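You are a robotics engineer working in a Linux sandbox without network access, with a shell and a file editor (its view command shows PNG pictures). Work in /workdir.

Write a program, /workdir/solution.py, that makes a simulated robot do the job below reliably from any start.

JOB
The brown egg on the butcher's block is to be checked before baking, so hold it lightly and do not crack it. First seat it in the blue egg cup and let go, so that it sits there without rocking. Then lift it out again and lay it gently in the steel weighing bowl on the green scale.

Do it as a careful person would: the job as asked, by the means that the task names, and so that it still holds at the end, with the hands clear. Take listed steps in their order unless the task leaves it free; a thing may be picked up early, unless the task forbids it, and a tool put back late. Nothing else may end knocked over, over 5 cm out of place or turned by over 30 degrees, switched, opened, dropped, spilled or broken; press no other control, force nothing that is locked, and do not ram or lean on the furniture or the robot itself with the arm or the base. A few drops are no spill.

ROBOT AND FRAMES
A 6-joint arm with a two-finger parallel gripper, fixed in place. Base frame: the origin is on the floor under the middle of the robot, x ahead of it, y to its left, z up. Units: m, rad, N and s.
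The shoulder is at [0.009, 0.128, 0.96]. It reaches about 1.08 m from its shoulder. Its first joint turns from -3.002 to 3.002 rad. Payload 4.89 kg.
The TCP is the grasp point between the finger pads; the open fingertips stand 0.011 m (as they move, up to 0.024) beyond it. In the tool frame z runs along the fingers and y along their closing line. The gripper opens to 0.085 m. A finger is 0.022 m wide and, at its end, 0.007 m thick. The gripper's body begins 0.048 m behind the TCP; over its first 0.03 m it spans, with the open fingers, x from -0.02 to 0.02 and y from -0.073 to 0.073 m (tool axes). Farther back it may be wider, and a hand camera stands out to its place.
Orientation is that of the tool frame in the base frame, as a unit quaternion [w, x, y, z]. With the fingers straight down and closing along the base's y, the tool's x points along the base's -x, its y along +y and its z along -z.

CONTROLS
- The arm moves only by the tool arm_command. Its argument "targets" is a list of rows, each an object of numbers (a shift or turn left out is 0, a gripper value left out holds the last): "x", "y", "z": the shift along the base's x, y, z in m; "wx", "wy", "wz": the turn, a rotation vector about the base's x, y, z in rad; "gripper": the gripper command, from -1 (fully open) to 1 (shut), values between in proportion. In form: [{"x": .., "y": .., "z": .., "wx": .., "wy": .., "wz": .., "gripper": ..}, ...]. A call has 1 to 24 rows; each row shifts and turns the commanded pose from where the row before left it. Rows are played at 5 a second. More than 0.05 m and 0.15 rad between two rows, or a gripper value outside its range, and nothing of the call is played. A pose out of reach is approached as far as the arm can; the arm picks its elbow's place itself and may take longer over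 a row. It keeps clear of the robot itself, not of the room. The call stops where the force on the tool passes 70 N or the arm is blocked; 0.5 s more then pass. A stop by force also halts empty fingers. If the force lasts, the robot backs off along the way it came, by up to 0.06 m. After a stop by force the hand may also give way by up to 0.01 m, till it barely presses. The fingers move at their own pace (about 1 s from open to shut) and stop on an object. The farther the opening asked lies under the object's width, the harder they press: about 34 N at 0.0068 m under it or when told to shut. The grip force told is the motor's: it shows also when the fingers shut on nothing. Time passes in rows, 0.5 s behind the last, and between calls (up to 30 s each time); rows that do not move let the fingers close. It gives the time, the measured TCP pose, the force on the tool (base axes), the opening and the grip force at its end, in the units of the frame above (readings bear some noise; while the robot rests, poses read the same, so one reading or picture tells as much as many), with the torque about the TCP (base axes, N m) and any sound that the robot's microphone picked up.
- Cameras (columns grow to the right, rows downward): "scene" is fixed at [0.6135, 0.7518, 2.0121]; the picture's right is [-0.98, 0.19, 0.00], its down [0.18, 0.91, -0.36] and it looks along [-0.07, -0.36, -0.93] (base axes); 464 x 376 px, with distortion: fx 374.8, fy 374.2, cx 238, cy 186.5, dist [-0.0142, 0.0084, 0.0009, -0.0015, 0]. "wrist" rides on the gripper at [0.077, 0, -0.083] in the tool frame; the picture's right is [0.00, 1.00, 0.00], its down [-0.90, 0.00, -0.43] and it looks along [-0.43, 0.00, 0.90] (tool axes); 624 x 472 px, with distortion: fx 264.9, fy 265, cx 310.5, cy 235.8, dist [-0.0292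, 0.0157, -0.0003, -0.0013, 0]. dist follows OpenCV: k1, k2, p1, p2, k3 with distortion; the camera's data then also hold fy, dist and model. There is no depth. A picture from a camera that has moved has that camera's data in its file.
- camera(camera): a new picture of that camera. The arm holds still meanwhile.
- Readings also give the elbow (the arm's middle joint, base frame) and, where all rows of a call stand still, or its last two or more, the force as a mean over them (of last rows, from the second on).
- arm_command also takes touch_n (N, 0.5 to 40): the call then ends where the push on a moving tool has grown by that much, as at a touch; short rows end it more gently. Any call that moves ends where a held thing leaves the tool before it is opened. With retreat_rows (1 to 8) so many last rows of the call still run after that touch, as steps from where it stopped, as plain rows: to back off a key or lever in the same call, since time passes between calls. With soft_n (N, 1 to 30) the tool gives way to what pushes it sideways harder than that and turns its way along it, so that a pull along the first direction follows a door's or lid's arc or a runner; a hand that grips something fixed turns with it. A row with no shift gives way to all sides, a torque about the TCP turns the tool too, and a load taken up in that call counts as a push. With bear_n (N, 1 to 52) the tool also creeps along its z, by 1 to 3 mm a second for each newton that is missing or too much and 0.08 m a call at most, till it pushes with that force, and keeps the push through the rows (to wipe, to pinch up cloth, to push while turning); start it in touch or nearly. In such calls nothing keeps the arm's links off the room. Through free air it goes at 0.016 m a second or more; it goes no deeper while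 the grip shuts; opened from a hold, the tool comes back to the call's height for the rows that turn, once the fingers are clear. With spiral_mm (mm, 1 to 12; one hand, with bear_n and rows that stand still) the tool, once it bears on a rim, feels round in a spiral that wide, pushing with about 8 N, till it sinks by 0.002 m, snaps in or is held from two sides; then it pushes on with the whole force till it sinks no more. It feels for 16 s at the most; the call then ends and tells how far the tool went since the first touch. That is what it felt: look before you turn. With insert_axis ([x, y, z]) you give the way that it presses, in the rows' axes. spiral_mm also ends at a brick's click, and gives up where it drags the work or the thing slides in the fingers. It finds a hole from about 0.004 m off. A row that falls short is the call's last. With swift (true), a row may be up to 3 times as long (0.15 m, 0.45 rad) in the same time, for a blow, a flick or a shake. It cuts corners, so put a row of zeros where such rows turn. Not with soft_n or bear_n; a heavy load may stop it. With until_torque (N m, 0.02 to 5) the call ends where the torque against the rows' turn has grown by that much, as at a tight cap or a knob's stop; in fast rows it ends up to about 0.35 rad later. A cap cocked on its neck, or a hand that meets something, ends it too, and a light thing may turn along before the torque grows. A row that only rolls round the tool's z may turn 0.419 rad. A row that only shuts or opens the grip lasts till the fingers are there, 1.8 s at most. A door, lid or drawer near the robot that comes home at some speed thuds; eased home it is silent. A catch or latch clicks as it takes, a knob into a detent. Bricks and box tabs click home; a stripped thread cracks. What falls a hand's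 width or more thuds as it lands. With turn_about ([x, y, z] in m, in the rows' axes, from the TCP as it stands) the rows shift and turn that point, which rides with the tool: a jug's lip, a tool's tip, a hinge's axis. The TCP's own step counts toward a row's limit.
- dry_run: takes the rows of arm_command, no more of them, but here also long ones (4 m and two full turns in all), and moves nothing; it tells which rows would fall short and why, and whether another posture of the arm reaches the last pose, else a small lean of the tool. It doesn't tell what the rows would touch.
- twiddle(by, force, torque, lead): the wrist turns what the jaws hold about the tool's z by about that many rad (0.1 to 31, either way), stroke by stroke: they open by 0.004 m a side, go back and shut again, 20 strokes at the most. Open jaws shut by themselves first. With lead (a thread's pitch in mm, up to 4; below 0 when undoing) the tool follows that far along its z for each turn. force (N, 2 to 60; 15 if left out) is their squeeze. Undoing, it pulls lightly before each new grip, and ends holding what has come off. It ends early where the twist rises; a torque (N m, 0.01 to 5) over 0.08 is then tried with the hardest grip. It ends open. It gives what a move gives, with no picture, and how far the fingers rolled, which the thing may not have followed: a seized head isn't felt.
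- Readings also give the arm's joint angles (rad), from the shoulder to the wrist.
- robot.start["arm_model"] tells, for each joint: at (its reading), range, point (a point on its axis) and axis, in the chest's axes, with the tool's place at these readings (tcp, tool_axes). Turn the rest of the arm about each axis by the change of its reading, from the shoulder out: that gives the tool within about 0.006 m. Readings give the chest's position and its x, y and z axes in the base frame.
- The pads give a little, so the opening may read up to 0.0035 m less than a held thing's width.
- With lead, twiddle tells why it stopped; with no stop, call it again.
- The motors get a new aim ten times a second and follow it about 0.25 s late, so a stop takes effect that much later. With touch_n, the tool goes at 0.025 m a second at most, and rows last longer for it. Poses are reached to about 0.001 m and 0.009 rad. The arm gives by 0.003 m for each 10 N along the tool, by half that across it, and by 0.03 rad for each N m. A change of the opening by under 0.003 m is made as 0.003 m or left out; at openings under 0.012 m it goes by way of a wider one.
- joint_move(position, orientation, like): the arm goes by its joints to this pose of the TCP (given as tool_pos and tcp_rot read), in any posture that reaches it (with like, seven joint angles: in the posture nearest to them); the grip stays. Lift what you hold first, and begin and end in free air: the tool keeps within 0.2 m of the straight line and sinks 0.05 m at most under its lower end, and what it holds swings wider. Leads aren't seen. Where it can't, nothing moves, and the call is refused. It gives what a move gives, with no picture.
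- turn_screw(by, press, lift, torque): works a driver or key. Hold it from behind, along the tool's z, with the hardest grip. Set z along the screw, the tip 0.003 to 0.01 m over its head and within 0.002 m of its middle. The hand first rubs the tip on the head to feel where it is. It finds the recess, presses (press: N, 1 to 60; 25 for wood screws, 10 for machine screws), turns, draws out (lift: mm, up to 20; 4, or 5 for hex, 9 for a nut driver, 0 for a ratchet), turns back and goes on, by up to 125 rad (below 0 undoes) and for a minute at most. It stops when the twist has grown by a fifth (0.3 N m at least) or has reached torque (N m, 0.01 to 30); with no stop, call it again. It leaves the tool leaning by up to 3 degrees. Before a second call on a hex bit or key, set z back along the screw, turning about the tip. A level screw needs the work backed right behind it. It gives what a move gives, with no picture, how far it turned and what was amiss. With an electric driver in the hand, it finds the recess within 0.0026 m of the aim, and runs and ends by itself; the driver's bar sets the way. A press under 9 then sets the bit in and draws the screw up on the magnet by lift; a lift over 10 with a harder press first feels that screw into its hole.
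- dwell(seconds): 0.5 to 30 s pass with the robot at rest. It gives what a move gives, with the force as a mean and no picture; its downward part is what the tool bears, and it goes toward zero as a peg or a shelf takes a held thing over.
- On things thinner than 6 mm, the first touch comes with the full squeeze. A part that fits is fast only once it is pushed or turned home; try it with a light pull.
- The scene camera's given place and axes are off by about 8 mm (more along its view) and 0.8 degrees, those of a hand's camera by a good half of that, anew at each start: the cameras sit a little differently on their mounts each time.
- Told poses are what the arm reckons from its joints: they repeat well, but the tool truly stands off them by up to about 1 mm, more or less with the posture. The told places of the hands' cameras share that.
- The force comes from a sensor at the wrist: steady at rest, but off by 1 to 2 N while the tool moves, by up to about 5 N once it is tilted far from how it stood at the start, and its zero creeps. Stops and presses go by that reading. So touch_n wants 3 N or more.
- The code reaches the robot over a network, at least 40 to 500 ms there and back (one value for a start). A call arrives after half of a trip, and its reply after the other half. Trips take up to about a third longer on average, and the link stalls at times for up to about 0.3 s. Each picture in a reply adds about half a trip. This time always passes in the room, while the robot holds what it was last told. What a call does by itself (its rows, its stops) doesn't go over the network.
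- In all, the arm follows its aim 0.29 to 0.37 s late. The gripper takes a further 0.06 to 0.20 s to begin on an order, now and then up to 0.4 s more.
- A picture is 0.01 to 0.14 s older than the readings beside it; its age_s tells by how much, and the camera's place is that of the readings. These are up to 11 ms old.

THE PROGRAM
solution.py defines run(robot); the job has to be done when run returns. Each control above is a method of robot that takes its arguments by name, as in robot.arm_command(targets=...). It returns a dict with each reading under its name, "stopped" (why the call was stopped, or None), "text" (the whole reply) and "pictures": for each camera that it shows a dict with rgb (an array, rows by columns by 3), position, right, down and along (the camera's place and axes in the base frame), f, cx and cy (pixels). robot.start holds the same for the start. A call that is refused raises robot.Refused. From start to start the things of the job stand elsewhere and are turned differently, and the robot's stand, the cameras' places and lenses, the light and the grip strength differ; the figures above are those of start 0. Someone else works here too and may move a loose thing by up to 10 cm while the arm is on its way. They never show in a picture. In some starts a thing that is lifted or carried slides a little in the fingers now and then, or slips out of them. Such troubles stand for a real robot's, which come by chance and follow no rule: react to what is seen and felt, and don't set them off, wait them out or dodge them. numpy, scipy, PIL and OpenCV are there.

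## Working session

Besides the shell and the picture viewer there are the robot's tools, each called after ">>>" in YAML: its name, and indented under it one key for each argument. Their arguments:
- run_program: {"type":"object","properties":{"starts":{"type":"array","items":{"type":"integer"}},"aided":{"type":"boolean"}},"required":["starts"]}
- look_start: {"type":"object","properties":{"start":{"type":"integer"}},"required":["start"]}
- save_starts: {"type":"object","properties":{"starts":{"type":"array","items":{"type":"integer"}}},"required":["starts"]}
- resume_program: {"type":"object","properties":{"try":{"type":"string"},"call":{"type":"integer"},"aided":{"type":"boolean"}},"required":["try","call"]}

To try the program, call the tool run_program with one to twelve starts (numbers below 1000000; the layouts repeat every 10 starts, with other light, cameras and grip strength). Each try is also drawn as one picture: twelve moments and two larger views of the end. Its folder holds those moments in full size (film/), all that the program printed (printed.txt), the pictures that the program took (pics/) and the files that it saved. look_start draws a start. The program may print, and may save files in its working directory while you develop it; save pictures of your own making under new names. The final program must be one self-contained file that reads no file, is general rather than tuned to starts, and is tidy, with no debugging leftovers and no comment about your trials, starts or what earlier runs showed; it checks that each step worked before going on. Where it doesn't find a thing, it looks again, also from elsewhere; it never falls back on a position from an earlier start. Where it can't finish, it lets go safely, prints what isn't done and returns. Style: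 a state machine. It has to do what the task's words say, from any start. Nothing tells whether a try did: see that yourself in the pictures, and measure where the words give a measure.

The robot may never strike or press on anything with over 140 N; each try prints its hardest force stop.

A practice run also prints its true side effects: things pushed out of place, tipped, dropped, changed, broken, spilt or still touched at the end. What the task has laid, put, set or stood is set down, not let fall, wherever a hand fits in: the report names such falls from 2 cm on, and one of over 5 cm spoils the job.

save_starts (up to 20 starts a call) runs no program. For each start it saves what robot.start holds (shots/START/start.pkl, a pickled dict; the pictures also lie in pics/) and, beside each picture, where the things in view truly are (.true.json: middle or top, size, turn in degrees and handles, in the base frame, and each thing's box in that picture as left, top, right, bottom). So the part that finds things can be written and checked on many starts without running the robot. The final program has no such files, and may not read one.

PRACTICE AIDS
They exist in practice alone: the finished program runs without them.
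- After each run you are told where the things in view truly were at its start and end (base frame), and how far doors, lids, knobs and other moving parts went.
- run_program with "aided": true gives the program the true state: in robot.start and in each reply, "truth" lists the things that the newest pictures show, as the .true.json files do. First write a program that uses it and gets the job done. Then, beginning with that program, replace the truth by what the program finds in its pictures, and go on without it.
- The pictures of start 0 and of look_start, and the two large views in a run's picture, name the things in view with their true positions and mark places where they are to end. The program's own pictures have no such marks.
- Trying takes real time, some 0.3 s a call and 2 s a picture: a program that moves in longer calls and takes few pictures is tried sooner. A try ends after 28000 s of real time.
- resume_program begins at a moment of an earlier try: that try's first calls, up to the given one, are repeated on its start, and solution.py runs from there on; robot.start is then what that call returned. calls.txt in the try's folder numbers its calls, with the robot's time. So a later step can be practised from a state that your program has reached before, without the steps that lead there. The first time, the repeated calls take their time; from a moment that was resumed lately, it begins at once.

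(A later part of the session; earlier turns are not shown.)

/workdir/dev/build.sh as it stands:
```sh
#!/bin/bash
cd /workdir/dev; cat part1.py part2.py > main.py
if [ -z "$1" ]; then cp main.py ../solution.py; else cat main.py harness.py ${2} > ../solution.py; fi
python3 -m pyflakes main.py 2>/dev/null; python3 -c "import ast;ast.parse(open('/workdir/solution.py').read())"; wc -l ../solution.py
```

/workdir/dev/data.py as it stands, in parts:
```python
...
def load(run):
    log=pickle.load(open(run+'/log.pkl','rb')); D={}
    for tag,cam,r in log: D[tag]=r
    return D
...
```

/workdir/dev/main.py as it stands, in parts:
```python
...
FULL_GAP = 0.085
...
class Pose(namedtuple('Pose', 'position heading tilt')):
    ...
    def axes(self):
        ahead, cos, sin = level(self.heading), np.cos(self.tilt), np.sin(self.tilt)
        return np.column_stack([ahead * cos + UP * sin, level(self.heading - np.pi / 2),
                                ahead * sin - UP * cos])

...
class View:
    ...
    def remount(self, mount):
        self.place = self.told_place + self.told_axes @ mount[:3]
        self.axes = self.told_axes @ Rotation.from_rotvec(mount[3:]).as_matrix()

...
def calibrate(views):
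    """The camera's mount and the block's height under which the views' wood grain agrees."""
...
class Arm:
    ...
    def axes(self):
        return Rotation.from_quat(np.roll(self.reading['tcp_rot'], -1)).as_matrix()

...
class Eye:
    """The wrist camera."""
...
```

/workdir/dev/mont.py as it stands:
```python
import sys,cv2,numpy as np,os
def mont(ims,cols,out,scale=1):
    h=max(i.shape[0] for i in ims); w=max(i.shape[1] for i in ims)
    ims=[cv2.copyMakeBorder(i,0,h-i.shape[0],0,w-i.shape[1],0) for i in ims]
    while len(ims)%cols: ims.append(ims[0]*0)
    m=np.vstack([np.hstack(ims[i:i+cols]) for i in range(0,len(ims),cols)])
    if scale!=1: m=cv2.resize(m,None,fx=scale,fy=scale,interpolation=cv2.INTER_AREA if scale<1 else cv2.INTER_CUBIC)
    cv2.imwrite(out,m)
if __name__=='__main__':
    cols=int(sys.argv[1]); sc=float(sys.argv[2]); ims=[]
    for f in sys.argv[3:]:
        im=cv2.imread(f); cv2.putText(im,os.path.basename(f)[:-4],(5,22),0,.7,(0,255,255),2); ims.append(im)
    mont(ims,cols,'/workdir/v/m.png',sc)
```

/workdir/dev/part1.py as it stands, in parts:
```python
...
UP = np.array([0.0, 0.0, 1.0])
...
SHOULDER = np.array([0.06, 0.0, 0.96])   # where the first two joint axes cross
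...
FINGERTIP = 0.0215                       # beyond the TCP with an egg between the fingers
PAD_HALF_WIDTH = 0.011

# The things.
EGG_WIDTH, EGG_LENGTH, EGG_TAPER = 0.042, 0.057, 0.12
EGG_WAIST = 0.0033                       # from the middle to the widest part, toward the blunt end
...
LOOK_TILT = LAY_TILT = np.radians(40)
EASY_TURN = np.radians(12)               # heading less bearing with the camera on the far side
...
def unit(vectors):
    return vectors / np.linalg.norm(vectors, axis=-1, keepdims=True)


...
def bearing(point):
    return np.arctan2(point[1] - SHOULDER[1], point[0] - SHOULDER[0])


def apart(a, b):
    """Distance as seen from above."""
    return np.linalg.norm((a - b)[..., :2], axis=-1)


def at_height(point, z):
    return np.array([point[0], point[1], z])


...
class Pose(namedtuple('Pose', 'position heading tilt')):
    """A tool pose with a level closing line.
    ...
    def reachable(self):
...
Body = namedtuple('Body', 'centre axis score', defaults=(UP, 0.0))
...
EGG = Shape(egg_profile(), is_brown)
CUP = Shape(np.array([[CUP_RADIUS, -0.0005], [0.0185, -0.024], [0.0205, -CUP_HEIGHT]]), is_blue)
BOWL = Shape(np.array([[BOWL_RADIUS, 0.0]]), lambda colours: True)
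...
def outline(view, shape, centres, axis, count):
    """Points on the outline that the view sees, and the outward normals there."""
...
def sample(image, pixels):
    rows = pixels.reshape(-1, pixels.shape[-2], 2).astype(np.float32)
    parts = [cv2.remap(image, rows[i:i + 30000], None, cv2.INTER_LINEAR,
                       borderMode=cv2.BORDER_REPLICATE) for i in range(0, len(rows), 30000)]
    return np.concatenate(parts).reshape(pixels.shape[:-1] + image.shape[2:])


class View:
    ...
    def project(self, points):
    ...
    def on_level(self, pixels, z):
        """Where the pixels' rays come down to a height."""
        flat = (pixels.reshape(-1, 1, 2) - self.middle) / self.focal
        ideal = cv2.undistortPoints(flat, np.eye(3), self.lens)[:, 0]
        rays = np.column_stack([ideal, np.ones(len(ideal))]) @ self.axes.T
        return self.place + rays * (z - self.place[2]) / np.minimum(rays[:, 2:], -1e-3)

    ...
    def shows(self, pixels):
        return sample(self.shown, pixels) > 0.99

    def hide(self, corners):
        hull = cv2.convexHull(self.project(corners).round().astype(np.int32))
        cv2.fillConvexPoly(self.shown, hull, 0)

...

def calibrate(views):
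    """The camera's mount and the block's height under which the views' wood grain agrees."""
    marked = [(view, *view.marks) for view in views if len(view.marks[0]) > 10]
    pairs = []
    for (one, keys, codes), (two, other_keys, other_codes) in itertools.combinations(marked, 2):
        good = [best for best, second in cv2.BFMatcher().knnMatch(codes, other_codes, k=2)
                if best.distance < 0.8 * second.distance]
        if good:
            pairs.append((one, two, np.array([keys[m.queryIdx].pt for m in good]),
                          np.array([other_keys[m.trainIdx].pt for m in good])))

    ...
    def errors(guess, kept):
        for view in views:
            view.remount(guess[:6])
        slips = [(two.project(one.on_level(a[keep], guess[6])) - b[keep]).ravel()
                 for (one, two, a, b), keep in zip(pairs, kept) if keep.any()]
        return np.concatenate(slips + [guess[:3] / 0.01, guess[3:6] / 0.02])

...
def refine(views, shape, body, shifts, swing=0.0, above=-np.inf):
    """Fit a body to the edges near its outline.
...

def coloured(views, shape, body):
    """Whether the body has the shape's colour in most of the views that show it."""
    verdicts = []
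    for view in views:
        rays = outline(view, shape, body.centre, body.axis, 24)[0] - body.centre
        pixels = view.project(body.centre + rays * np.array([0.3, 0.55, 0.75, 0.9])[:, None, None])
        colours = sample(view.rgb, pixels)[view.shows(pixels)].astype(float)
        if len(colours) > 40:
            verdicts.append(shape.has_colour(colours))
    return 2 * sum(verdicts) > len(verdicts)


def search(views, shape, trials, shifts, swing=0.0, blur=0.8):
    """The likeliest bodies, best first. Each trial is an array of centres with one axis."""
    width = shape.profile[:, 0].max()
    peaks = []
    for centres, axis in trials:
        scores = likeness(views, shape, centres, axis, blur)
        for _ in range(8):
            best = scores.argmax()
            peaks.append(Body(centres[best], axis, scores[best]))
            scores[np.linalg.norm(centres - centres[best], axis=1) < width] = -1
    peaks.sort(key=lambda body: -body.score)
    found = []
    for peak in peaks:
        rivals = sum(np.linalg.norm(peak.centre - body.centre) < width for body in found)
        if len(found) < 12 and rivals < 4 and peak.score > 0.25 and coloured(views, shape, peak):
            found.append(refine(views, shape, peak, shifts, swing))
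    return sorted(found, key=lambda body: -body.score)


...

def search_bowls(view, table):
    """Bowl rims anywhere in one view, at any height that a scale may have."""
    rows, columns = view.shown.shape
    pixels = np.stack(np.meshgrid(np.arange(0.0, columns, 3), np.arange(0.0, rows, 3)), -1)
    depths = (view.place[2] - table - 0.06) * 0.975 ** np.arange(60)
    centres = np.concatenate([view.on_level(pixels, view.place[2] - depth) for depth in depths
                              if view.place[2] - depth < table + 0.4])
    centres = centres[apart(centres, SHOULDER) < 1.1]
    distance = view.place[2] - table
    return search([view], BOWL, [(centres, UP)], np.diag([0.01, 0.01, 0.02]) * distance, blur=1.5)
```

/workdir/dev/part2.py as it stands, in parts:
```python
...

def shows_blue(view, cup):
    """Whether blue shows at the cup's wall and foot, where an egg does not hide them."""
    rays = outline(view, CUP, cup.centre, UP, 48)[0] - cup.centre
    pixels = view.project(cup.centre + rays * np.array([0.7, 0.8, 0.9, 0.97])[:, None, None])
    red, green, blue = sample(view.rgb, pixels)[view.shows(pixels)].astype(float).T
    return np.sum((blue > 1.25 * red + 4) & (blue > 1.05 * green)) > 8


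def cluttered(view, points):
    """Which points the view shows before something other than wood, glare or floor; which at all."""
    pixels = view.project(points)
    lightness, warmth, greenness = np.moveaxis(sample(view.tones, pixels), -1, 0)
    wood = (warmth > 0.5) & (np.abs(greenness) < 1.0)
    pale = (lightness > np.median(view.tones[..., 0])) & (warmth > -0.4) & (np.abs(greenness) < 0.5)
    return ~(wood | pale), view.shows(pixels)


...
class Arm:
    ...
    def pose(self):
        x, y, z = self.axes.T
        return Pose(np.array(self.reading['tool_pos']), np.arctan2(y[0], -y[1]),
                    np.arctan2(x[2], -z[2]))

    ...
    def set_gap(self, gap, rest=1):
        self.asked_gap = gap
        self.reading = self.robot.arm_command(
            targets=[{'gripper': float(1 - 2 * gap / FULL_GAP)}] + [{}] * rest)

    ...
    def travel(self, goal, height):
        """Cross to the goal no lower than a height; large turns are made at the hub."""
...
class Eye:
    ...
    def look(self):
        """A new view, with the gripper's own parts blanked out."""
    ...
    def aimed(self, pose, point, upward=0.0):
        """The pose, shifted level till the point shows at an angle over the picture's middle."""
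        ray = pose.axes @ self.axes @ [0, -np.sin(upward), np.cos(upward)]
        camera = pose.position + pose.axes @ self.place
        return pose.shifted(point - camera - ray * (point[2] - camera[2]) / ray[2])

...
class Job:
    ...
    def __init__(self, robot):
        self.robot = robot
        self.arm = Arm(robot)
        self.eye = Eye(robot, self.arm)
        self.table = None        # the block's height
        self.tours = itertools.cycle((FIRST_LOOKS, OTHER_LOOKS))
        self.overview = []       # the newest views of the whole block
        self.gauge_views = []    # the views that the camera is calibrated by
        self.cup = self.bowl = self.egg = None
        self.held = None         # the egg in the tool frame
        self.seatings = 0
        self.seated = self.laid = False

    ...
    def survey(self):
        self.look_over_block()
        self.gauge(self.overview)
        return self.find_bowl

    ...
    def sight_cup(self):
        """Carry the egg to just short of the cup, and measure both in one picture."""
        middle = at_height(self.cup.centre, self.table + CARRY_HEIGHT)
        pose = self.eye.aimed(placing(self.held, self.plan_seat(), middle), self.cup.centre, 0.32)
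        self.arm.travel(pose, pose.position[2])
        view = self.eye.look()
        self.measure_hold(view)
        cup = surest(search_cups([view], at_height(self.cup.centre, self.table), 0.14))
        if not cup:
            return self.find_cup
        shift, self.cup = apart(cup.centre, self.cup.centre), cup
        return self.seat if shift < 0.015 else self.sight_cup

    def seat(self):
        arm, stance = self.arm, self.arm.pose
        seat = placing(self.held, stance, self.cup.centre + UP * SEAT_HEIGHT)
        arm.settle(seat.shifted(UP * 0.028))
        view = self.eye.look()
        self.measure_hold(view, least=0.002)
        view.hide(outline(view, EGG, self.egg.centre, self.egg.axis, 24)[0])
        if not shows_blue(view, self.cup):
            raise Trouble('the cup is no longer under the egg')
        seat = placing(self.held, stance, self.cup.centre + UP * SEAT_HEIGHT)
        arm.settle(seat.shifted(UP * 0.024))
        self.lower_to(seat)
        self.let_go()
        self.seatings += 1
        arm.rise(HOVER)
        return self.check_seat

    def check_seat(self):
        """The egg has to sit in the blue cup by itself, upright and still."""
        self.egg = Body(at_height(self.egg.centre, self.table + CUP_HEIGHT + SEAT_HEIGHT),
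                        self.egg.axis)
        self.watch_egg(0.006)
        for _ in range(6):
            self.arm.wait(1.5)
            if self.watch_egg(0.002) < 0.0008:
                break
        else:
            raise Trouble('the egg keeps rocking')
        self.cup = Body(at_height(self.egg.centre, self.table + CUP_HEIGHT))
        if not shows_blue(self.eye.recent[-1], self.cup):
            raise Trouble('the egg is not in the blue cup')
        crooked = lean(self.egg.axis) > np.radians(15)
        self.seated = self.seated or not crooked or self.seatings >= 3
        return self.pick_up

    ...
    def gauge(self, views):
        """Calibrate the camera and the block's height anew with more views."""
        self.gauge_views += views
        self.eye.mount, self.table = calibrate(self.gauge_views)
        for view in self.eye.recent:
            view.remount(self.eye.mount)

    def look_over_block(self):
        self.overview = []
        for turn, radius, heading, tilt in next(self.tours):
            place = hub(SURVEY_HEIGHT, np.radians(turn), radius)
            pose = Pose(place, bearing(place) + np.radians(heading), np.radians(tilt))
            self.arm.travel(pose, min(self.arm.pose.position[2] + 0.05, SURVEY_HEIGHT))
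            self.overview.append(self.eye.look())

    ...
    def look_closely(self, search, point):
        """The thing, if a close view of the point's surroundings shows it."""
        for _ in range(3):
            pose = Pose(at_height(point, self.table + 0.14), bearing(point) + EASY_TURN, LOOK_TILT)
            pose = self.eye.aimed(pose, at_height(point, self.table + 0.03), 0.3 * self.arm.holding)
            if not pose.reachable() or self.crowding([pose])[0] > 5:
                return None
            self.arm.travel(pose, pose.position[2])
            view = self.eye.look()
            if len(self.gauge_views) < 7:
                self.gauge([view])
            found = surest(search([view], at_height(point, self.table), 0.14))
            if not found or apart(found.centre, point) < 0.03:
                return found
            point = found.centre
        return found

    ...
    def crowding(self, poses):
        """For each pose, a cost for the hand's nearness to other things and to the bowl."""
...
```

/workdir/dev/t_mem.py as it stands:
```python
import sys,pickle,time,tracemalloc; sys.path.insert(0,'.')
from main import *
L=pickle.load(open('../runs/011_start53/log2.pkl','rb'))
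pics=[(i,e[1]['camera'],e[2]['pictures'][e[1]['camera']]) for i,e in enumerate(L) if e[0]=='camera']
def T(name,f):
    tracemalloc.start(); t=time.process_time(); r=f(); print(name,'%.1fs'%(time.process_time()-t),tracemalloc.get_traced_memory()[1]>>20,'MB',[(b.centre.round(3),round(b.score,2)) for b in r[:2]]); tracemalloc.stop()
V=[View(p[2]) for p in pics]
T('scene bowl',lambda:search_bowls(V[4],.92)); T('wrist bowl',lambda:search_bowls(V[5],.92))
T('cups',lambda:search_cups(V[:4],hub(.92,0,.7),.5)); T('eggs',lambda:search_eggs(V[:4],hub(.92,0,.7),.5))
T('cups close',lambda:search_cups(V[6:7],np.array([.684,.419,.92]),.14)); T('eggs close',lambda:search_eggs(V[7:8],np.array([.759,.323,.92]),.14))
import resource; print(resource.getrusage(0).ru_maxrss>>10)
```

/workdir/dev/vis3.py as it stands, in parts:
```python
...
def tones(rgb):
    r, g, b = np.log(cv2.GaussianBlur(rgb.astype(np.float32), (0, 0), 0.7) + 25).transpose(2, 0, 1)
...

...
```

View /workdir/v/m.png

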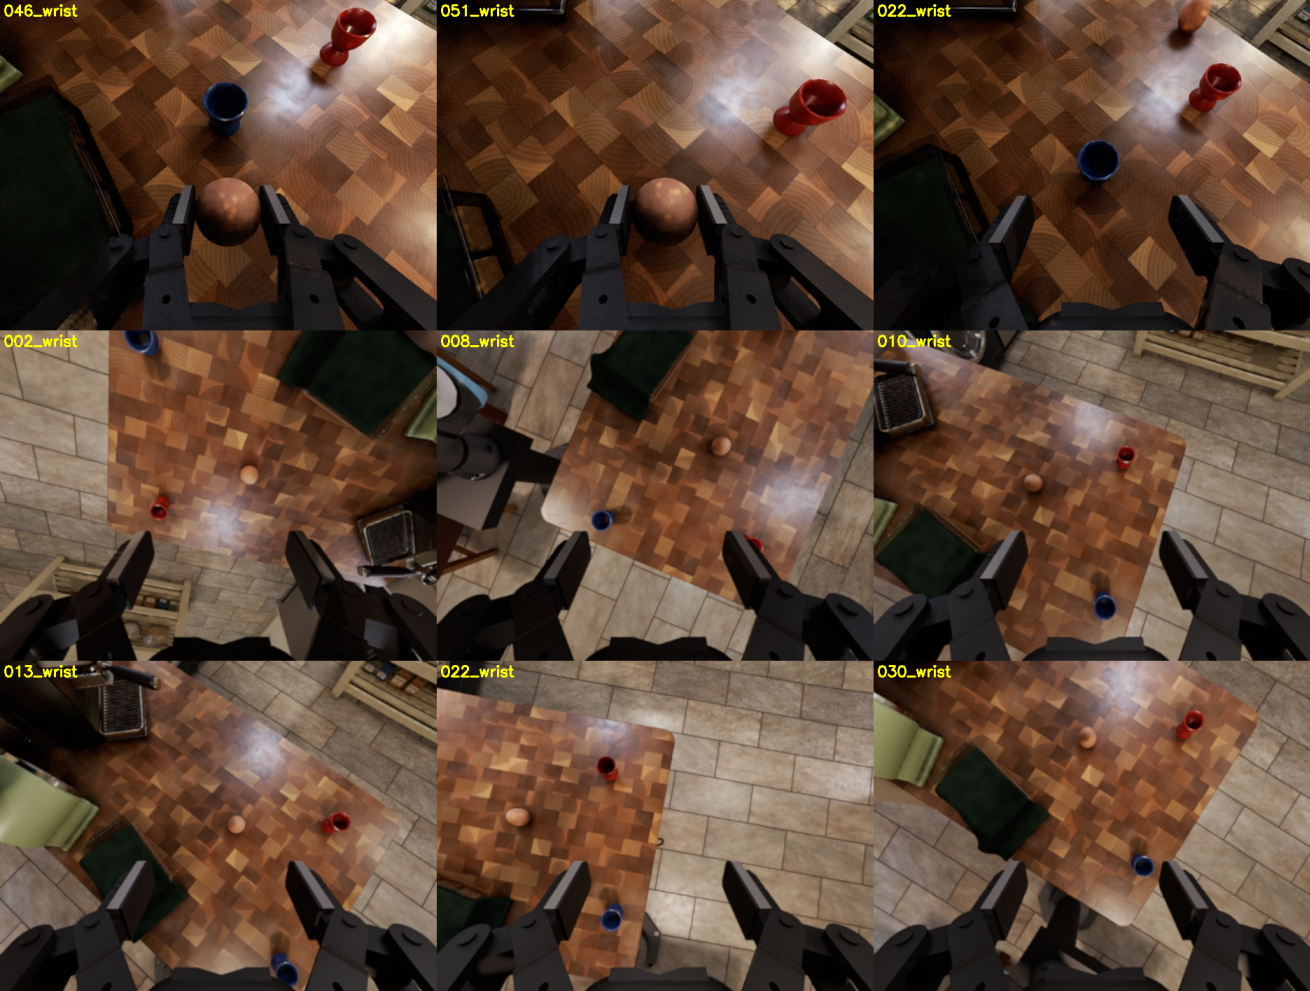

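```bash
cd /workdir/dev && cat > ed.py <<'EOF'
class F:
    def __init__(s,n): s.n=n; s.p=open(n).read()
    def rep(s,a,b,n=1):
        assert s.p.count(a)==n,(s.p.count(a),a); s.p=s.p.replace(a,b)
    def between(s,a,b,t):
        i=s.p.index(a); j=s.p.index(b,i) if b else len(s.p); s.p=s.p[:i]+t+s.p[j:]
    def save(s): open(s.n,'w').write(s.p)
EOF
python3 - <<'EOF'
from ed import F
f=F('part1.py')
f.between('def coloured(','def search(','''def face_colours(view, shape, body):
    """The colours at points spread over as much of the body as the view shows."""
    rays = outline(view, shape, body.centre, body.axis, 24)[0] - body.centre
    pixels = view.project(body.centre + rays * np.array([0.3, 0.55, 0.75, 0.9])[:, None, None])
    return sample(view.rgb, pixels)[view.shows(pixels)].astype(float)


def coloured(views, shape, body):
    """Whether the body has the shape's colour in most of the views that show it."""
    faces = [face_colours(view, shape, body) for view in views]
    verdicts = [shape.has_colour(colours) for colours in faces if len(colours) > 40]
    return 2 * sum(verdicts) > len(verdicts)


''')
f.between('def search_bowls(',None,'''def search_bowls(view, table):
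    """Bowl rims anywhere in one view, at any height that a scale may have."""
    rows, columns = view.shown.shape
    pixels = np.stack(np.meshgrid(np.arange(0.0, columns, 3), np.arange(0.0, rows, 3)), -1)
    distance = view.place[2] - table
    heights = view.place[2] - (distance - 0.12) * 0.975 ** np.arange(40)
    layers = (view.on_level(pixels, z) for z in heights if z < table + 0.36)
    trials = ((centres[apart(centres, SHOULDER) < 1.1], UP) for centres in layers)
    return search([view], BOWL, trials, np.diag([0.01, 0.01, 0.02]) * distance, blur=1.5)
''')
f.save()
f=F('part2.py')
f.between('def shows_blue(','def cluttered(','''def is_gone(view, cup, egg):
    """Whether the view shows bare wood where the cup should show beside the egg."""
    view.hide(egg.centre + 1.1 * (outline(view, EGG, egg.centre, egg.axis, 24)[0] - egg.centre))
    red, _, blue = face_colours(view, CUP, cup).T
    return len(red) > 15 and np.mean(red > 1.25 * blue + 4) > 0.85


''')
f.rep('''        view.hide(outline(view, EGG, self.egg.centre, self.egg.axis, 24)[0])
        if not shows_blue(view, self.cup):
''','''        if is_gone(view, self.cup, self.egg):
''')
f.rep("if not shows_blue(self.eye.recent[-1], self.cup):","if is_gone(self.eye.recent[-1], self.cup, self.egg):")
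f.rep("self.cup.centre, 0.32)","self.cup.centre, 0.18)")
f.between('''            pose = Pose(at_height(point, self.table + 0.14)''','''            view = self.eye.look()
            if len(self.gauge''','''            over = Pose(at_height(point, self.table + 0.14), bearing(point) + EASY_TURN, LOOK_TILT)
            poses = [self.eye.aimed(over._replace(tilt=tilt), at_height(point, self.table + 0.03),
                                    0.3 if self.arm.holding else 0.0)
                     for tilt in np.linspace(LOOK_TILT, 0, 4)]
            poses = [pose for pose in poses if pose.reachable() and self.crowding([pose])[0] < 5]
            if not poses:
                return None
            self.arm.travel(poses[0], over.position[2])
''')
f.save()
EOF
./build.sh h; python3 t_mem.py; cd ..; for s in 52 53 55; do echo; grep -E "W39|W36|W33|stopped|measure_hold|check_seat t|OFFSET|^[a-z]" runs/011_start$s/out.txt | sed 's/table 0.9[0-9]*//; s/cup\[.*held/held/' | cut -c1-150; done
```

```text
1114 ../solution.py
scene bowl 1.3s 27 MB [(array([0.472, 0.724, 1.207]), np.float64(0.79)), (array([0.472, 0.724, 1.208]), np.float64(0.79))]
wrist bowl 4.3s 64 MB [(array([0.474, 0.718, 1.203]), np.float64(0.78)), (array([0.474, 0.718, 1.203]), np.float64(0.78))]
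cups 0.6s 90 MB [(array([0.684, 0.417, 0.967]), np.float64(0.91))]
eggs 6.9s 117 MB [(array([0.76 , 0.324, 0.948]), np.float64(0.7)), (array([0.762, 0.326, 0.941]), np.float64(0.65))]
cups close 0.1s 24 MB [(array([0.684, 0.421, 0.967]), np.float64(0.91))]
eggs close 1.1s 30 MB [(array([0.759, 0.324, 0.948]), np.float64(0.82)), (array([0.754, 0.322, 0.941]), np.float64(0.57))]
348

   31 arm 3  W39.0 t 73.5 [0.6945, 0.4928, 0.9612] h50 t0 F [0.5, -0.2, 0.4] 0.042 17.6 in [-2.  0. 13.] 2 
 > measure_hold  egg[[3.8 0.5 1.4] sc0.78 lean1] held [ 0.7  1.4 11.1] true egg [0.523 0.15  1.019] 2
 > measure_hold  egg[[ 3.7 -0.2  1.9] sc0.00 lean1] held [ 0.7  1.4 11.1] true egg [0.572 0.183 1.007] 2
   44 arm 19 T  t 94.7 [0.5748, 0.1838, 0.9921] h31 t-0 F [0.0, -0.6, -0.4] 0.042 18.0 in [-2. -0. 13.] 2 stopped in row 9: the force on the tool chan
 > check_seat  egg[[ 3.1 -0.2  2.6] sc0.85 lean4] held [ 0.7  1.4 11.1] true egg [0.573 0.183 0.979] 1
   61 arm 13 T  t 121.0 [0.5765, 0.1841, 0.9898] h42 t-0 F [0.0, 0.0, 0.5] 0.0456 0.1 in [-3. -1. 11.] 1 stopped in row 13: the force on the tool chan
   63 arm 3  W39.0 t 124.5 [0.5764, 0.1841, 0.9908] h42 t0 F [0.1, 0.1, 0.0] 0.042 17.3 in [-4. -1. 12.] 1 
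 > measure_hold  egg[[ 1.6 -0.4  2.9] sc0.75 lean42] held [-1.3  1.3 11.4] true egg [0.409 0.567 1.281] 41
   72 arm 19 T  t 146.2 [0.4292, 0.6269, 1.1775] h71 t40 F [1.6, -1.3, 1.3] 0.0412 15.7 in [-3. -0. 14.] 41 stopped in row 10: the force on the tool c
OFFSET [ 13. -17. -48.]

   31 arm 3  W39.0 t 71.6 [0.7614, 0.3253, 0.9588] h37 t-0 F [-0.3, -0.1, 0.1] 0.0423 18.3 in [-4.  1. 11.] 2 
 > measure_hold  egg[[ 2.2  1.  -1.1] sc0.78 lean1] held [-1.4  1.5 11.1] true egg [0.642 0.374 1.021] 2
 > measure_hold  egg[[ 1.6  1.1 -1. ] sc0.00 lean1] held [-1.4  1.5 11.1] true egg [0.683 0.419 1.008] 2
   42 arm 19 T  t 89.4 [0.6845, 0.4225, 0.9903] h46 t-0 F [0.3, 0.4, -0.1] 0.0423 18.5 in [-4.  1. 10.] 2 stopped in row 9: the force on the tool chan
 > check_seat  egg[[ 1.3  2.1 -0.4] sc0.80 lean4] held [-1.4  1.5 11.1] true egg [0.684 0.419 0.98 ] 3
   59 arm 13 T  t 116.5 [0.6843, 0.4225, 0.9896] h86 t-5 F [0.2, -0.4, 1.4] 0.0456 0.1 in [-3. -0. 10.] 3 stopped in row 11: the force on the tool cha
   61 arm 3  W39.0 t 119.8 [0.6841, 0.4226, 0.9907] h86 t-5 F [0.4, -0.4, 0.4] 0.042 18.1 in [-3.  1. 11.] 3 
 > measure_hold  egg[[ 0.8  1.3 -1.3] sc0.87 lean48] held [-1.3  2.  13. ] true egg [0.459 0.666 1.281] 44
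   70 arm 19 T  t 142.0 [0.4762, 0.7252, 1.1743] h72 t40 F [0.7, 0.9, 1.4] 0.042 18.2 in [-2.  2. 11.] 44 stopped in row 12: the force on the tool cha
OFFSET [-13. -10. -48.]

   32 arm 3  W39.0 t 80.9 [0.8781, 0.3281, 0.9613] h144 t-20 F [-0.1, 0.5, 0.9] 0.0412 19.0 in [ 2.  0. 13.] 1 
 > measure_hold  egg[[-2.1  1.6  0.7] sc0.86 lean1] held [ 4.   0.9 11.8] true egg [1.01  0.068 1.02 ] 2
 > measure_hold  egg[[-1.6  1.   0.7] sc0.00 lean0] held [ 4.   0.9 11.8] true egg [0.972 0.086 1.007] 1
   48 arm 20 T  t 107.6 [0.9692, 0.0866, 0.9927] h157 t-20 F [-0.2, 0.4, 0.5] 0.0412 18.7 in [ 2.  1. 13.] 2 stopped in row 9: the force on the tool c
 > check_seat  egg[[-2.9  1.3  0.4] sc0.83 lean3] held [ 4.   0.9 11.8] true egg [0.971 0.086 0.979] 3
   67 arm 13 T  t 143.1 [0.969, 0.0848, 0.9923] h48 t25 F [0.1, 0.1, 1.4] 0.0449 0.4 in [-4.  1. 13.] 4 stopped in row 10: the force on the tool chang
   69 arm 3  W39.0 t 146.1 [0.969, 0.0852, 0.9933] h48 t25 F [1.0, 0.1, -0.2] 0.0428 19.9 in [-4. -0. 14.] 4 
 > measure_hold  egg[[-0.4 -0.1 -0.4] sc0.83 lean16] held [-3.4 -0.9 13.7] true egg [0.455 0.618 1.283] 13
   81 arm 20 T  t 172.8 [0.4802, 0.6824, 1.1806] h70 t40 F [0.0, -0.2, 2.5] 0.0428 19.5 in [-4. -0. 14.] 13 stopped in row 10: the force on the tool c
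OFFSET [  3. -23. -49.]
```

```bash
cd /workdir/dev; cat > data2.py <<'EOF'
import sys,pickle,glob; sys.path.insert(0,'/workdir/dev')
from main import *
np.set_printoptions(suppress=True,linewidth=200)
class FakeArm(Arm):
    def __init__(s,rd): s.reading=rd
class FakeRobot:
    def __init__(s,start): s.start=start
    def camera(s,camera): return s.rep
def shots(run):
    """[(index, view, arm, truth dict)] of wrist pictures"""
    L=pickle.load(open(f'/workdir/runs/{run}/log2.pkl','rb')); rd=L[0][2]; rob=FakeRobot(rd); arm=FakeArm(rd); eye=Eye(rob,arm); out=[]; S={}
    for i,(n,k,rep) in enumerate(L):
        for t in rep.get('truth') or []:
            if t['name']=='egg': S['egg']=np.array(t['centre']); S['tilt']=t['tilt']
            if t['name']=='scale bowl': S['bowl']=np.array(t['top'])+[0,0,.068]
            if t['name']=='egg cup' and t['yaw']!=90.0: S['cup']=np.array(t['centre'])+[0,0,.024]
        if 'tool_pos' in rep: arm.reading=rep
        if n=='camera' and k['camera']=='wrist':
            rob.rep=rep; out.append((i,eye.look(),FakeArm(arm.reading),dict(S)))
    return out
def runs(*prefixes): return [f.split('/')[-2] for p in prefixes for f in sorted(glob.glob(f'/workdir/runs/{p}*/log2.pkl'))]
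EOF
cat > t_tip.py <<'EOF'
from data2 import *
from mont import mont
ims=[]
for r,ks in (('011_start52',(3,6)),('011_start53',(3,6)),('010_start41',(2,6))):
    S=shots(r); m,z=calibrate([S[i][1] for i in (0,1,2,3,5,6)]); print(r,(m[:3]*1000).round(1),np.degrees(m[3:]).round(2),z)
    for k in ks:
        _,v,a,_=S[k]; v.remount(m); half=a.gap/2; tip=0.024-0.013*(a.gap/FULL_GAP)**2.5
        for side in (1,-1):
            P=lambda q: v.project(a.pose.position+(np.array(q)*[1,side,1])@a.axes.T)
            c=P([[0,half,tip-.012]])[0].round().astype(int); x0,y0=c-[40,45]; Z=4
            im=(255*(v.rgb[y0:y0+90,x0:x0+80,::-1]/255)**.7).astype(np.uint8); im=cv2.resize(im,None,fx=Z,fy=Z,interpolation=cv2.INTER_CUBIC)
            for q in P(list(itertools.product((-.011,.011),(half,half+.007),(tip-.0375,tip)))): cv2.circle(im,tuple(((q-[x0,y0]+.5)*Z).round().astype(int).tolist()),2,(0,255,0),-1)
            ims.append(im)
mont(ims,4,'/workdir/v/m.png')
EOF
python3 t_tip.py
```

```text
011_start52 [  2.5  -1.6 -11.8] [-0.08 -0.27  0.16] 0.9215637868386283
011_start53 [ 1.8 -2.1 -7.2] [-0.39 -0.28  0.26] 0.9195467745155458
010_start41 [-3.1  4.2  1. ] [-0.51 -0.32 -0.14] 0.919017602088562
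```

View /workdir/v/m.png

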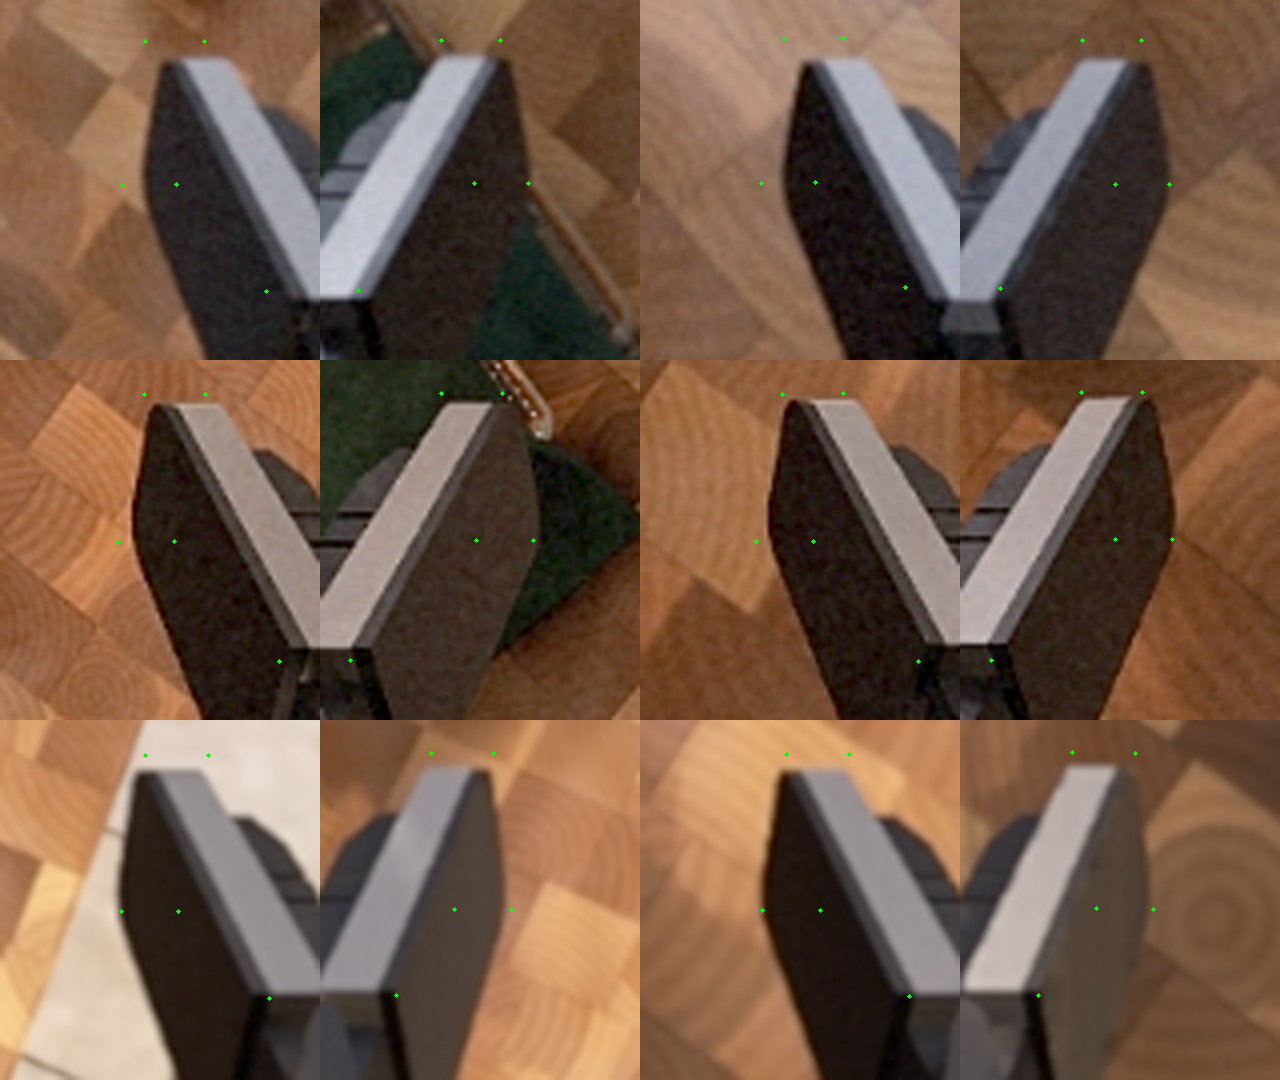

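```bash
cd /workdir/dev && cat > t_pad.py <<'EOF'
from data2 import *
from mont import mont
from scipy.optimize import minimize
def edges(g):
    yi,yo,zt,zb=g
    c=np.array([[.011,yi,zt],[.011,yo,zt],[.011,yo,zb],[.011,yi,zb]])
    s=np.linspace(.15,.85,8)[:,None,None]
    d=np.roll(c,-1,0)-c
    p=(c+s*d).reshape(-1,3); t=np.tile(unit(d),(8,1))
    return np.concatenate([p,p*[1,-1,1]]),np.concatenate([t,t*[1,-1,1]])
def grads(S):
    return [np.dstack([cv2.Sobel(v.tones[...,0],-1,1,0),cv2.Sobel(v.tones[...,0],-1,0,1)])/8 for _,v,_,_ in S]
from scipy.ndimage import map_coordinates
def score(G,v,a,g,shifts,exact=False):
    p,t=edges(g); W=lambda q:a.pose.position+q@a.axes.T
    tang=unit(v.project(W(p+1e-3*t))-v.project(W(p))); n=tang[:,::-1]*[1,-1]
    px=v.project(W(p+shifts[:,None]))
    tot=0
    for gr in G:
        s=np.stack([map_coordinates(gr[...,k],[px[...,1],px[...,0]],order=3,prefilter=False) for k in (0,1)],-1) if exact else sample(gr,px)
        e=np.abs((s*n).sum(-1)); tot=tot+e/(e+.1)
    return tot.mean(1)/len(G)
def cube(r,pitch):
    t=np.arange(-r,r+1e-9,pitch); return np.stack(np.meshgrid(t,t,t),-1).reshape(-1,3)
g0=np.array([.0438,.05,.011,-.0265]); ims=[]
for r in ['010_start25','010_start41']+runs('011'):
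    S=shots(r)
    if r.startswith('010'): S4=S[:4]
    else: S4=S[:4]
    m,z=calibrate([s[1] for s in S4+S[5:7]]); _,v,a,_=S4[-1]; G=grads(S4)
    g=g0.copy()
    if a.gap<.08: continue
    L=cube(.006,.0005); sc=score(G,v,a,g,L); b=L[sc.argmax()]
    b=minimize(lambda x:-score(G,v,a,g,x[None]/1000,True)[0],b*1000,method='Nelder-Mead',options=dict(xatol=.01,fatol=1e-6,initial_simplex=b*1000+np.vstack([np.zeros(3),np.eye(3)*.3]))).x/1000
    x0=np.r_[b*1000,0,0]
    def f(x): 
        gg=g0+np.array([-x[3],x[3],0,x[4]])/1000; return -score(G,v,a,gg,x[None,:3]/1000,True)[0]
    res=minimize(f,x0,method='Nelder-Mead',options=dict(xatol=.01,fatol=1e-6,initial_simplex=x0+np.vstack([np.zeros(5),np.eye(5)*.3])))
    print(r,'mount',(m[:3]*1000).round(1),'shift',(b*1000).round(1),'%.2f'%sc.max(),'free',res.x.round(2),'%.2f'%-res.fun)
    p,_=edges(g); px=v.project(a.pose.position+(p+b)@a.axes.T); c=px[:32].mean(0).round().astype(int); x0,y0=c-[35,42]; Z=4
    im=cv2.resize((255*(v.rgb[y0:y0+84,x0:x0+70,::-1]/255)**.7).astype(np.uint8),None,fx=Z,fy=Z,interpolation=cv2.INTER_CUBIC)
    for q in px[:32]: cv2.circle(im,tuple(((q-[x0,y0]+.5)*Z).round().astype(int).tolist()),1,(0,255,0),-1)
    ims.append(im)
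mont(ims,5,'/workdir/v/m.png')
EOF
python3 t_pad.py
```

```text
011_start50 mount [-6.   2.9  4.5] shift [-0.3 -0.9  2.4] 0.51 free [-0.22 -0.88 -0.78 -0.46  3.12] 0.66
011_start52 mount [  2.5  -1.6 -11.8] shift [ 0.2  1.5 -1.4] 0.56 free [ 0.42  1.48 -3.99 -0.4   2.56] 0.67
011_start53 mount [ 1.8 -2.1 -7.2] shift [-4.3 -1.6  4.5] 0.55 free [-3.5  -1.2   2.3  -0.56  1.91] 0.62
011_start55 mount [ 0.7 -6.9  2.9] shift [-2.3 -0.2 -1.9] 0.53 free [-2.35 -0.31 -1.7   0.38 -0.16] 0.57
011_start56 mount [-0.5 -0.1  0.3] shift [0.  0.9 0.3] 0.53 free [ 0.11  0.83 -2.53 -0.36  2.88] 0.63
```

View /workdir/v/m.png

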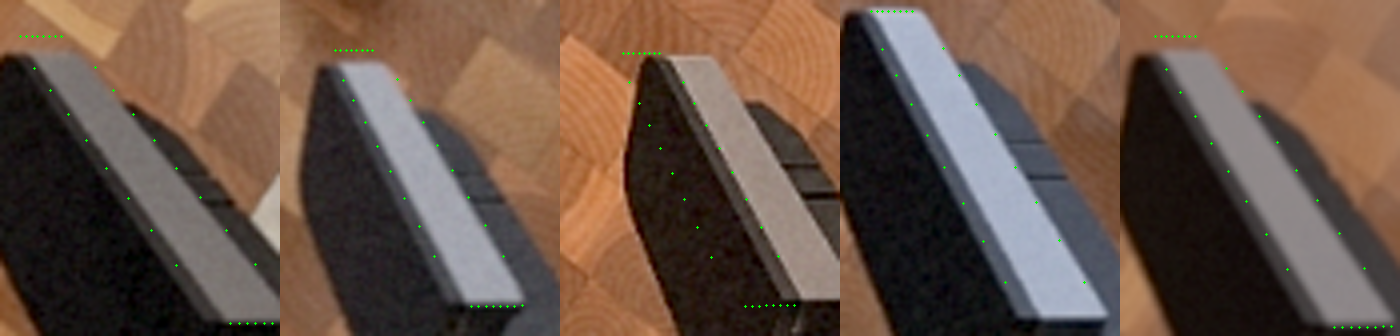

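```bash
cd /workdir/dev && sed -i 's/g0=np.array(\[.0438,.05,.011,-.0265\])/g0=np.array([.0442,.0494,.0085,-.0263])/' t_pad.py && python3 t_pad.py
```

```text
011_start50 mount [-6.   2.9  4.5] shift [-0.2 -0.9  2. ] 0.65 free [-0.09 -0.89  1.52  0.04  0.49] 0.66
011_start52 mount [  2.5  -1.6 -11.8] shift [ 0.6  1.5 -1.8] 0.67 free [ 0.57  1.49 -1.71  0.09 -0.07] 0.67
011_start53 mount [ 1.8 -2.1 -7.2] shift [0.2 1.3 0.5] 0.70 free [ 0.34  1.35 -0.08  0.01  0.65] 0.72
011_start55 mount [ 0.7 -6.9  2.9] shift [-1.  -0.3 -0.8] 0.64 free [-0.96 -0.31 -0.86  0.04  0.11] 0.65
011_start56 mount [-0.5 -0.1  0.3] shift [0.2 0.8 0. ] 0.62 free [ 0.25  0.82 -0.22  0.14  0.25] 0.63
```

View /workdir/v/m.png

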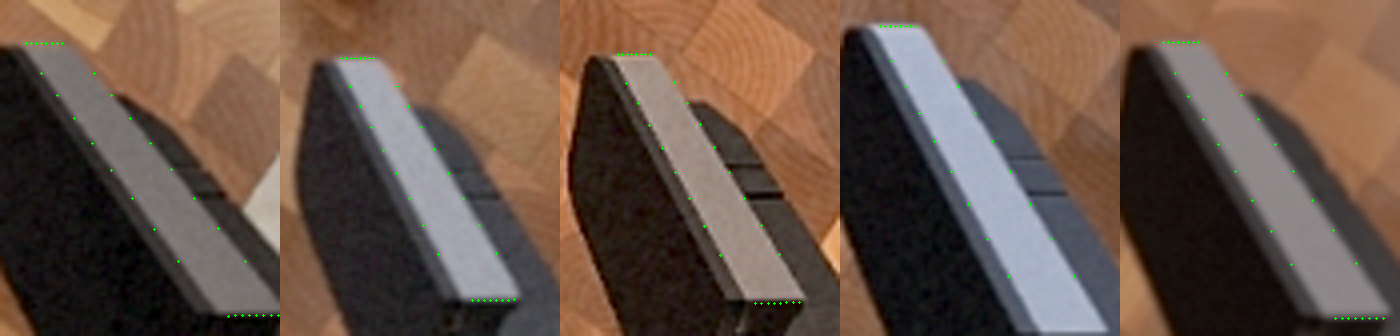

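```bash
cd /workdir/dev && python3 - <<'EOF'
from ed import F
f=F('part1.py')
f.rep('''PAD_HALF_WIDTH = 0.011
''','''PAD_HALF_WIDTH = 0.011
PAD_FACE = np.array([[PAD_HALF_WIDTH, y, z] for y, z in (   # toward the camera, fully open
    (0.0442, 0.0085), (0.0494, 0.0085), (0.0494, -0.0261), (0.0442, -0.0261))])
''')
f.rep('''def calibrate(views):
    """The camera's mount and the block's height under which the views' wood grain agrees."""
''','''def spot_pads(views, pose):
    """Points on the open pads' edges in the last view, made at the pose, and their pixels."""
    sides = np.roll(PAD_FACE, -1, axis=0) - PAD_FACE
    points = (PAD_FACE + np.linspace(0.15, 0.85, 8)[:, None, None] * sides).reshape(-1, 3)
    points, sides = (np.concatenate([part, part * [1, -1, 1]]) @ pose.axes.T
                     for part in (points, np.tile(unit(sides), (8, 1))))
    points, last = points + pose.position, views[-1]
    normals = unit(last.project(points + 1e-3 * sides) - last.project(points))[:, ::-1] * [1, -1]
    slopes = [np.dstack(np.gradient(view.tones[..., 0])[::-1]) for view in views]
    ticks = np.stack(np.meshgrid(*[np.arange(-8, 9)] * 3), -1).reshape(-1, 1, 3)
    for pitch in (0.0005, 0.0001):
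        pixels = last.project(points + ticks * pitch)
        edges = np.abs([(sample(slope, pixels) * normals).sum(-1) for slope in slopes])
        best = (edges / (edges + 0.1)).mean((0, 2)).argmax()
        points, shift = points + ticks[best] * pitch, ticks[best] * pitch
        found = points if pitch > 0.0002 else found
    return last, points, last.project(points)


def calibrate(views, anchors):
    """The camera's mount and the block's height under which the views' wood grain agrees.

    Each anchor is a view, known points and the pixels that show them.
    """
''')
f.between("    for pitch in (0.0005, 0.0001):","def calibrate(",'''    seen = points
    for pitch in (0.0005, 0.0001):
        pixels = last.project(seen + ticks * pitch)
        edges = np.abs([(sample(slope, pixels) * normals).sum(-1) for slope in slopes])
        seen = seen + pitch * ticks[(edges / (edges + 0.1)).mean((0, 2)).argmax()]
    return last, points, last.project(seen)


''')
f.rep('''        return np.concatenate(slips + [guess''','''        slips += [3 * (view.project(points) - pixels).ravel() for view, points, pixels in anchors]
        return np.concatenate(slips + [guess''')
f.save()
f=F('part2.py')
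f.rep('''        self.look_over_block()
        self.gauge(self.overview)
''','''        self.arm.set_gap(FULL_GAP, rest=0)
        self.look_over_block()
        self.gauge(self.overview)
        self.anchors = [spot_pads(self.overview, self.arm.pose)]
''')
f.rep("calibrate(self.gauge_views)","calibrate(self.gauge_views, self.anchors)")
f.rep('''        self.cup = self.bowl = self.egg = None
''','''        self.anchors = []        # where the camera shows the finger pads
        self.cup = self.bowl = self.egg = None
''')
f.save()
EOF
./build.sh h; cat > t_pad2.py <<'EOF'
from data2 import *
import time
for r in runs(*sys.argv[1:]):
    S=shots(r); V=[s[1] for s in S]; a=S[3][2]
    if a.gap<.08: continue
    m,z=calibrate(V[:4],[]); t=time.time(); an=spot_pads(V[:4],a.pose); t=time.time()-t
    for anchors in ([],[an]):
        m,z=calibrate(V[:4]+V[5:7],anchors)
        for v in V: v.remount(m)
        res=an[0].project(an[1])-an[2]; out=[]
        for i,v,arm,T in S[5:]:
            if abs(arm.gap-.042)<.002 and 'egg' in T and len(out)<2:
                e=refine([v],EGG,Body(T['egg'],UP if T['tilt']<12 else Rotation.from_rotvec(arm.axes[:,1]*np.radians(T['tilt'])).apply(UP)),(arm.axes*[.003,.002,.004]).T,swing=.02)
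                out.append(((arm.axes.T@(e.centre-arm.pose.position)*1000).round(1).tolist(),(arm.axes.T@(T['egg']-arm.pose.position)*1000).round(0).tolist()))
        print(r[4:],len(anchors),(m[:3]*1000).round(1),np.degrees(m[3:]).round(2),'z%.4f'%z,'pad px',res.mean(0).round(1),res.std(0).round(1),*out[:1],'%.1fs'%t)
EOF
python3 t_pad2.py 011
```

```text
1141 ../solution.py
start50 0 [-6.   2.9  4.5] [ 0.09 -0.1   0.03] z0.9183 pad px [3.1 3.4] [2.7 1. ] ([-3.1, -0.4, 14.6], [-4.0, 0.0, 12.0]) 0.1s
start50 1 [-4.7  3.6  2.7] [ 0.15 -0.24  0.03] z0.9206 pad px [0. 0.] [0.  0.1] ([-3.0, 0.6, 12.8], [-4.0, 0.0, 12.0]) 0.1s
start52 0 [  2.5  -1.6 -11.8] [-0.08 -0.27  0.16] z0.9216 pad px [-3.5 -2.2] [2.3 0.6] ([0.6, 1.4, 11.2], [-3.0, -0.0, 12.0]) 0.1s
start52 1 [ 0.6 -1.9 -9.8] [-0.09 -0.06  0.21] z0.9195 pad px [-0.1  0. ] [0.1 0.1] ([0.0, -0.0, 13.1], [-3.0, -0.0, 12.0]) 0.1s
start53 0 [ 1.8 -2.1 -7.2] [-0.39 -0.28  0.26] z0.9195 pad px [-3.4  1.2] [0.4 0.2] ([-1.4, 1.5, 11.2], [-4.0, 1.0, 10.0]) 0.1s
start53 1 [ 0.2 -1.6 -7.3] [-0.33 -0.15  0.23] z0.9194 pad px [-0.  0.] [0. 0.] ([-1.7, 0.3, 10.9], [-4.0, 1.0, 10.0]) 0.1s
start55 0 [ 0.7 -6.9  2.9] [ 0.06  0.14 -0.15] z0.9195 pad px [ 0.8 -4. ] [0.7 0.6] ([3.9, 0.9, 11.8], [2.0, 0.0, 13.0]) 0.1s
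start55 1 [ 1.  -8.3  3.4] [-0.09  0.12 -0.16] z0.9187 pad px [ 0.  -0.1] [0.  0.1] ([4.7, 1.2, 12.7], [2.0, 0.0, 13.0]) 0.1s
start56 0 [-0.5 -0.1  0.3] [-0.   -0.21  0.15] z0.9206 pad px [-2.2  0.3] [0.5 0. ] 0.1s
start56 1 [-1.5  0.1  0.5] [ 0.02 -0.12  0.14] z0.9202 pad px [-0.  0.] [0.  0.1] 0.1s
```

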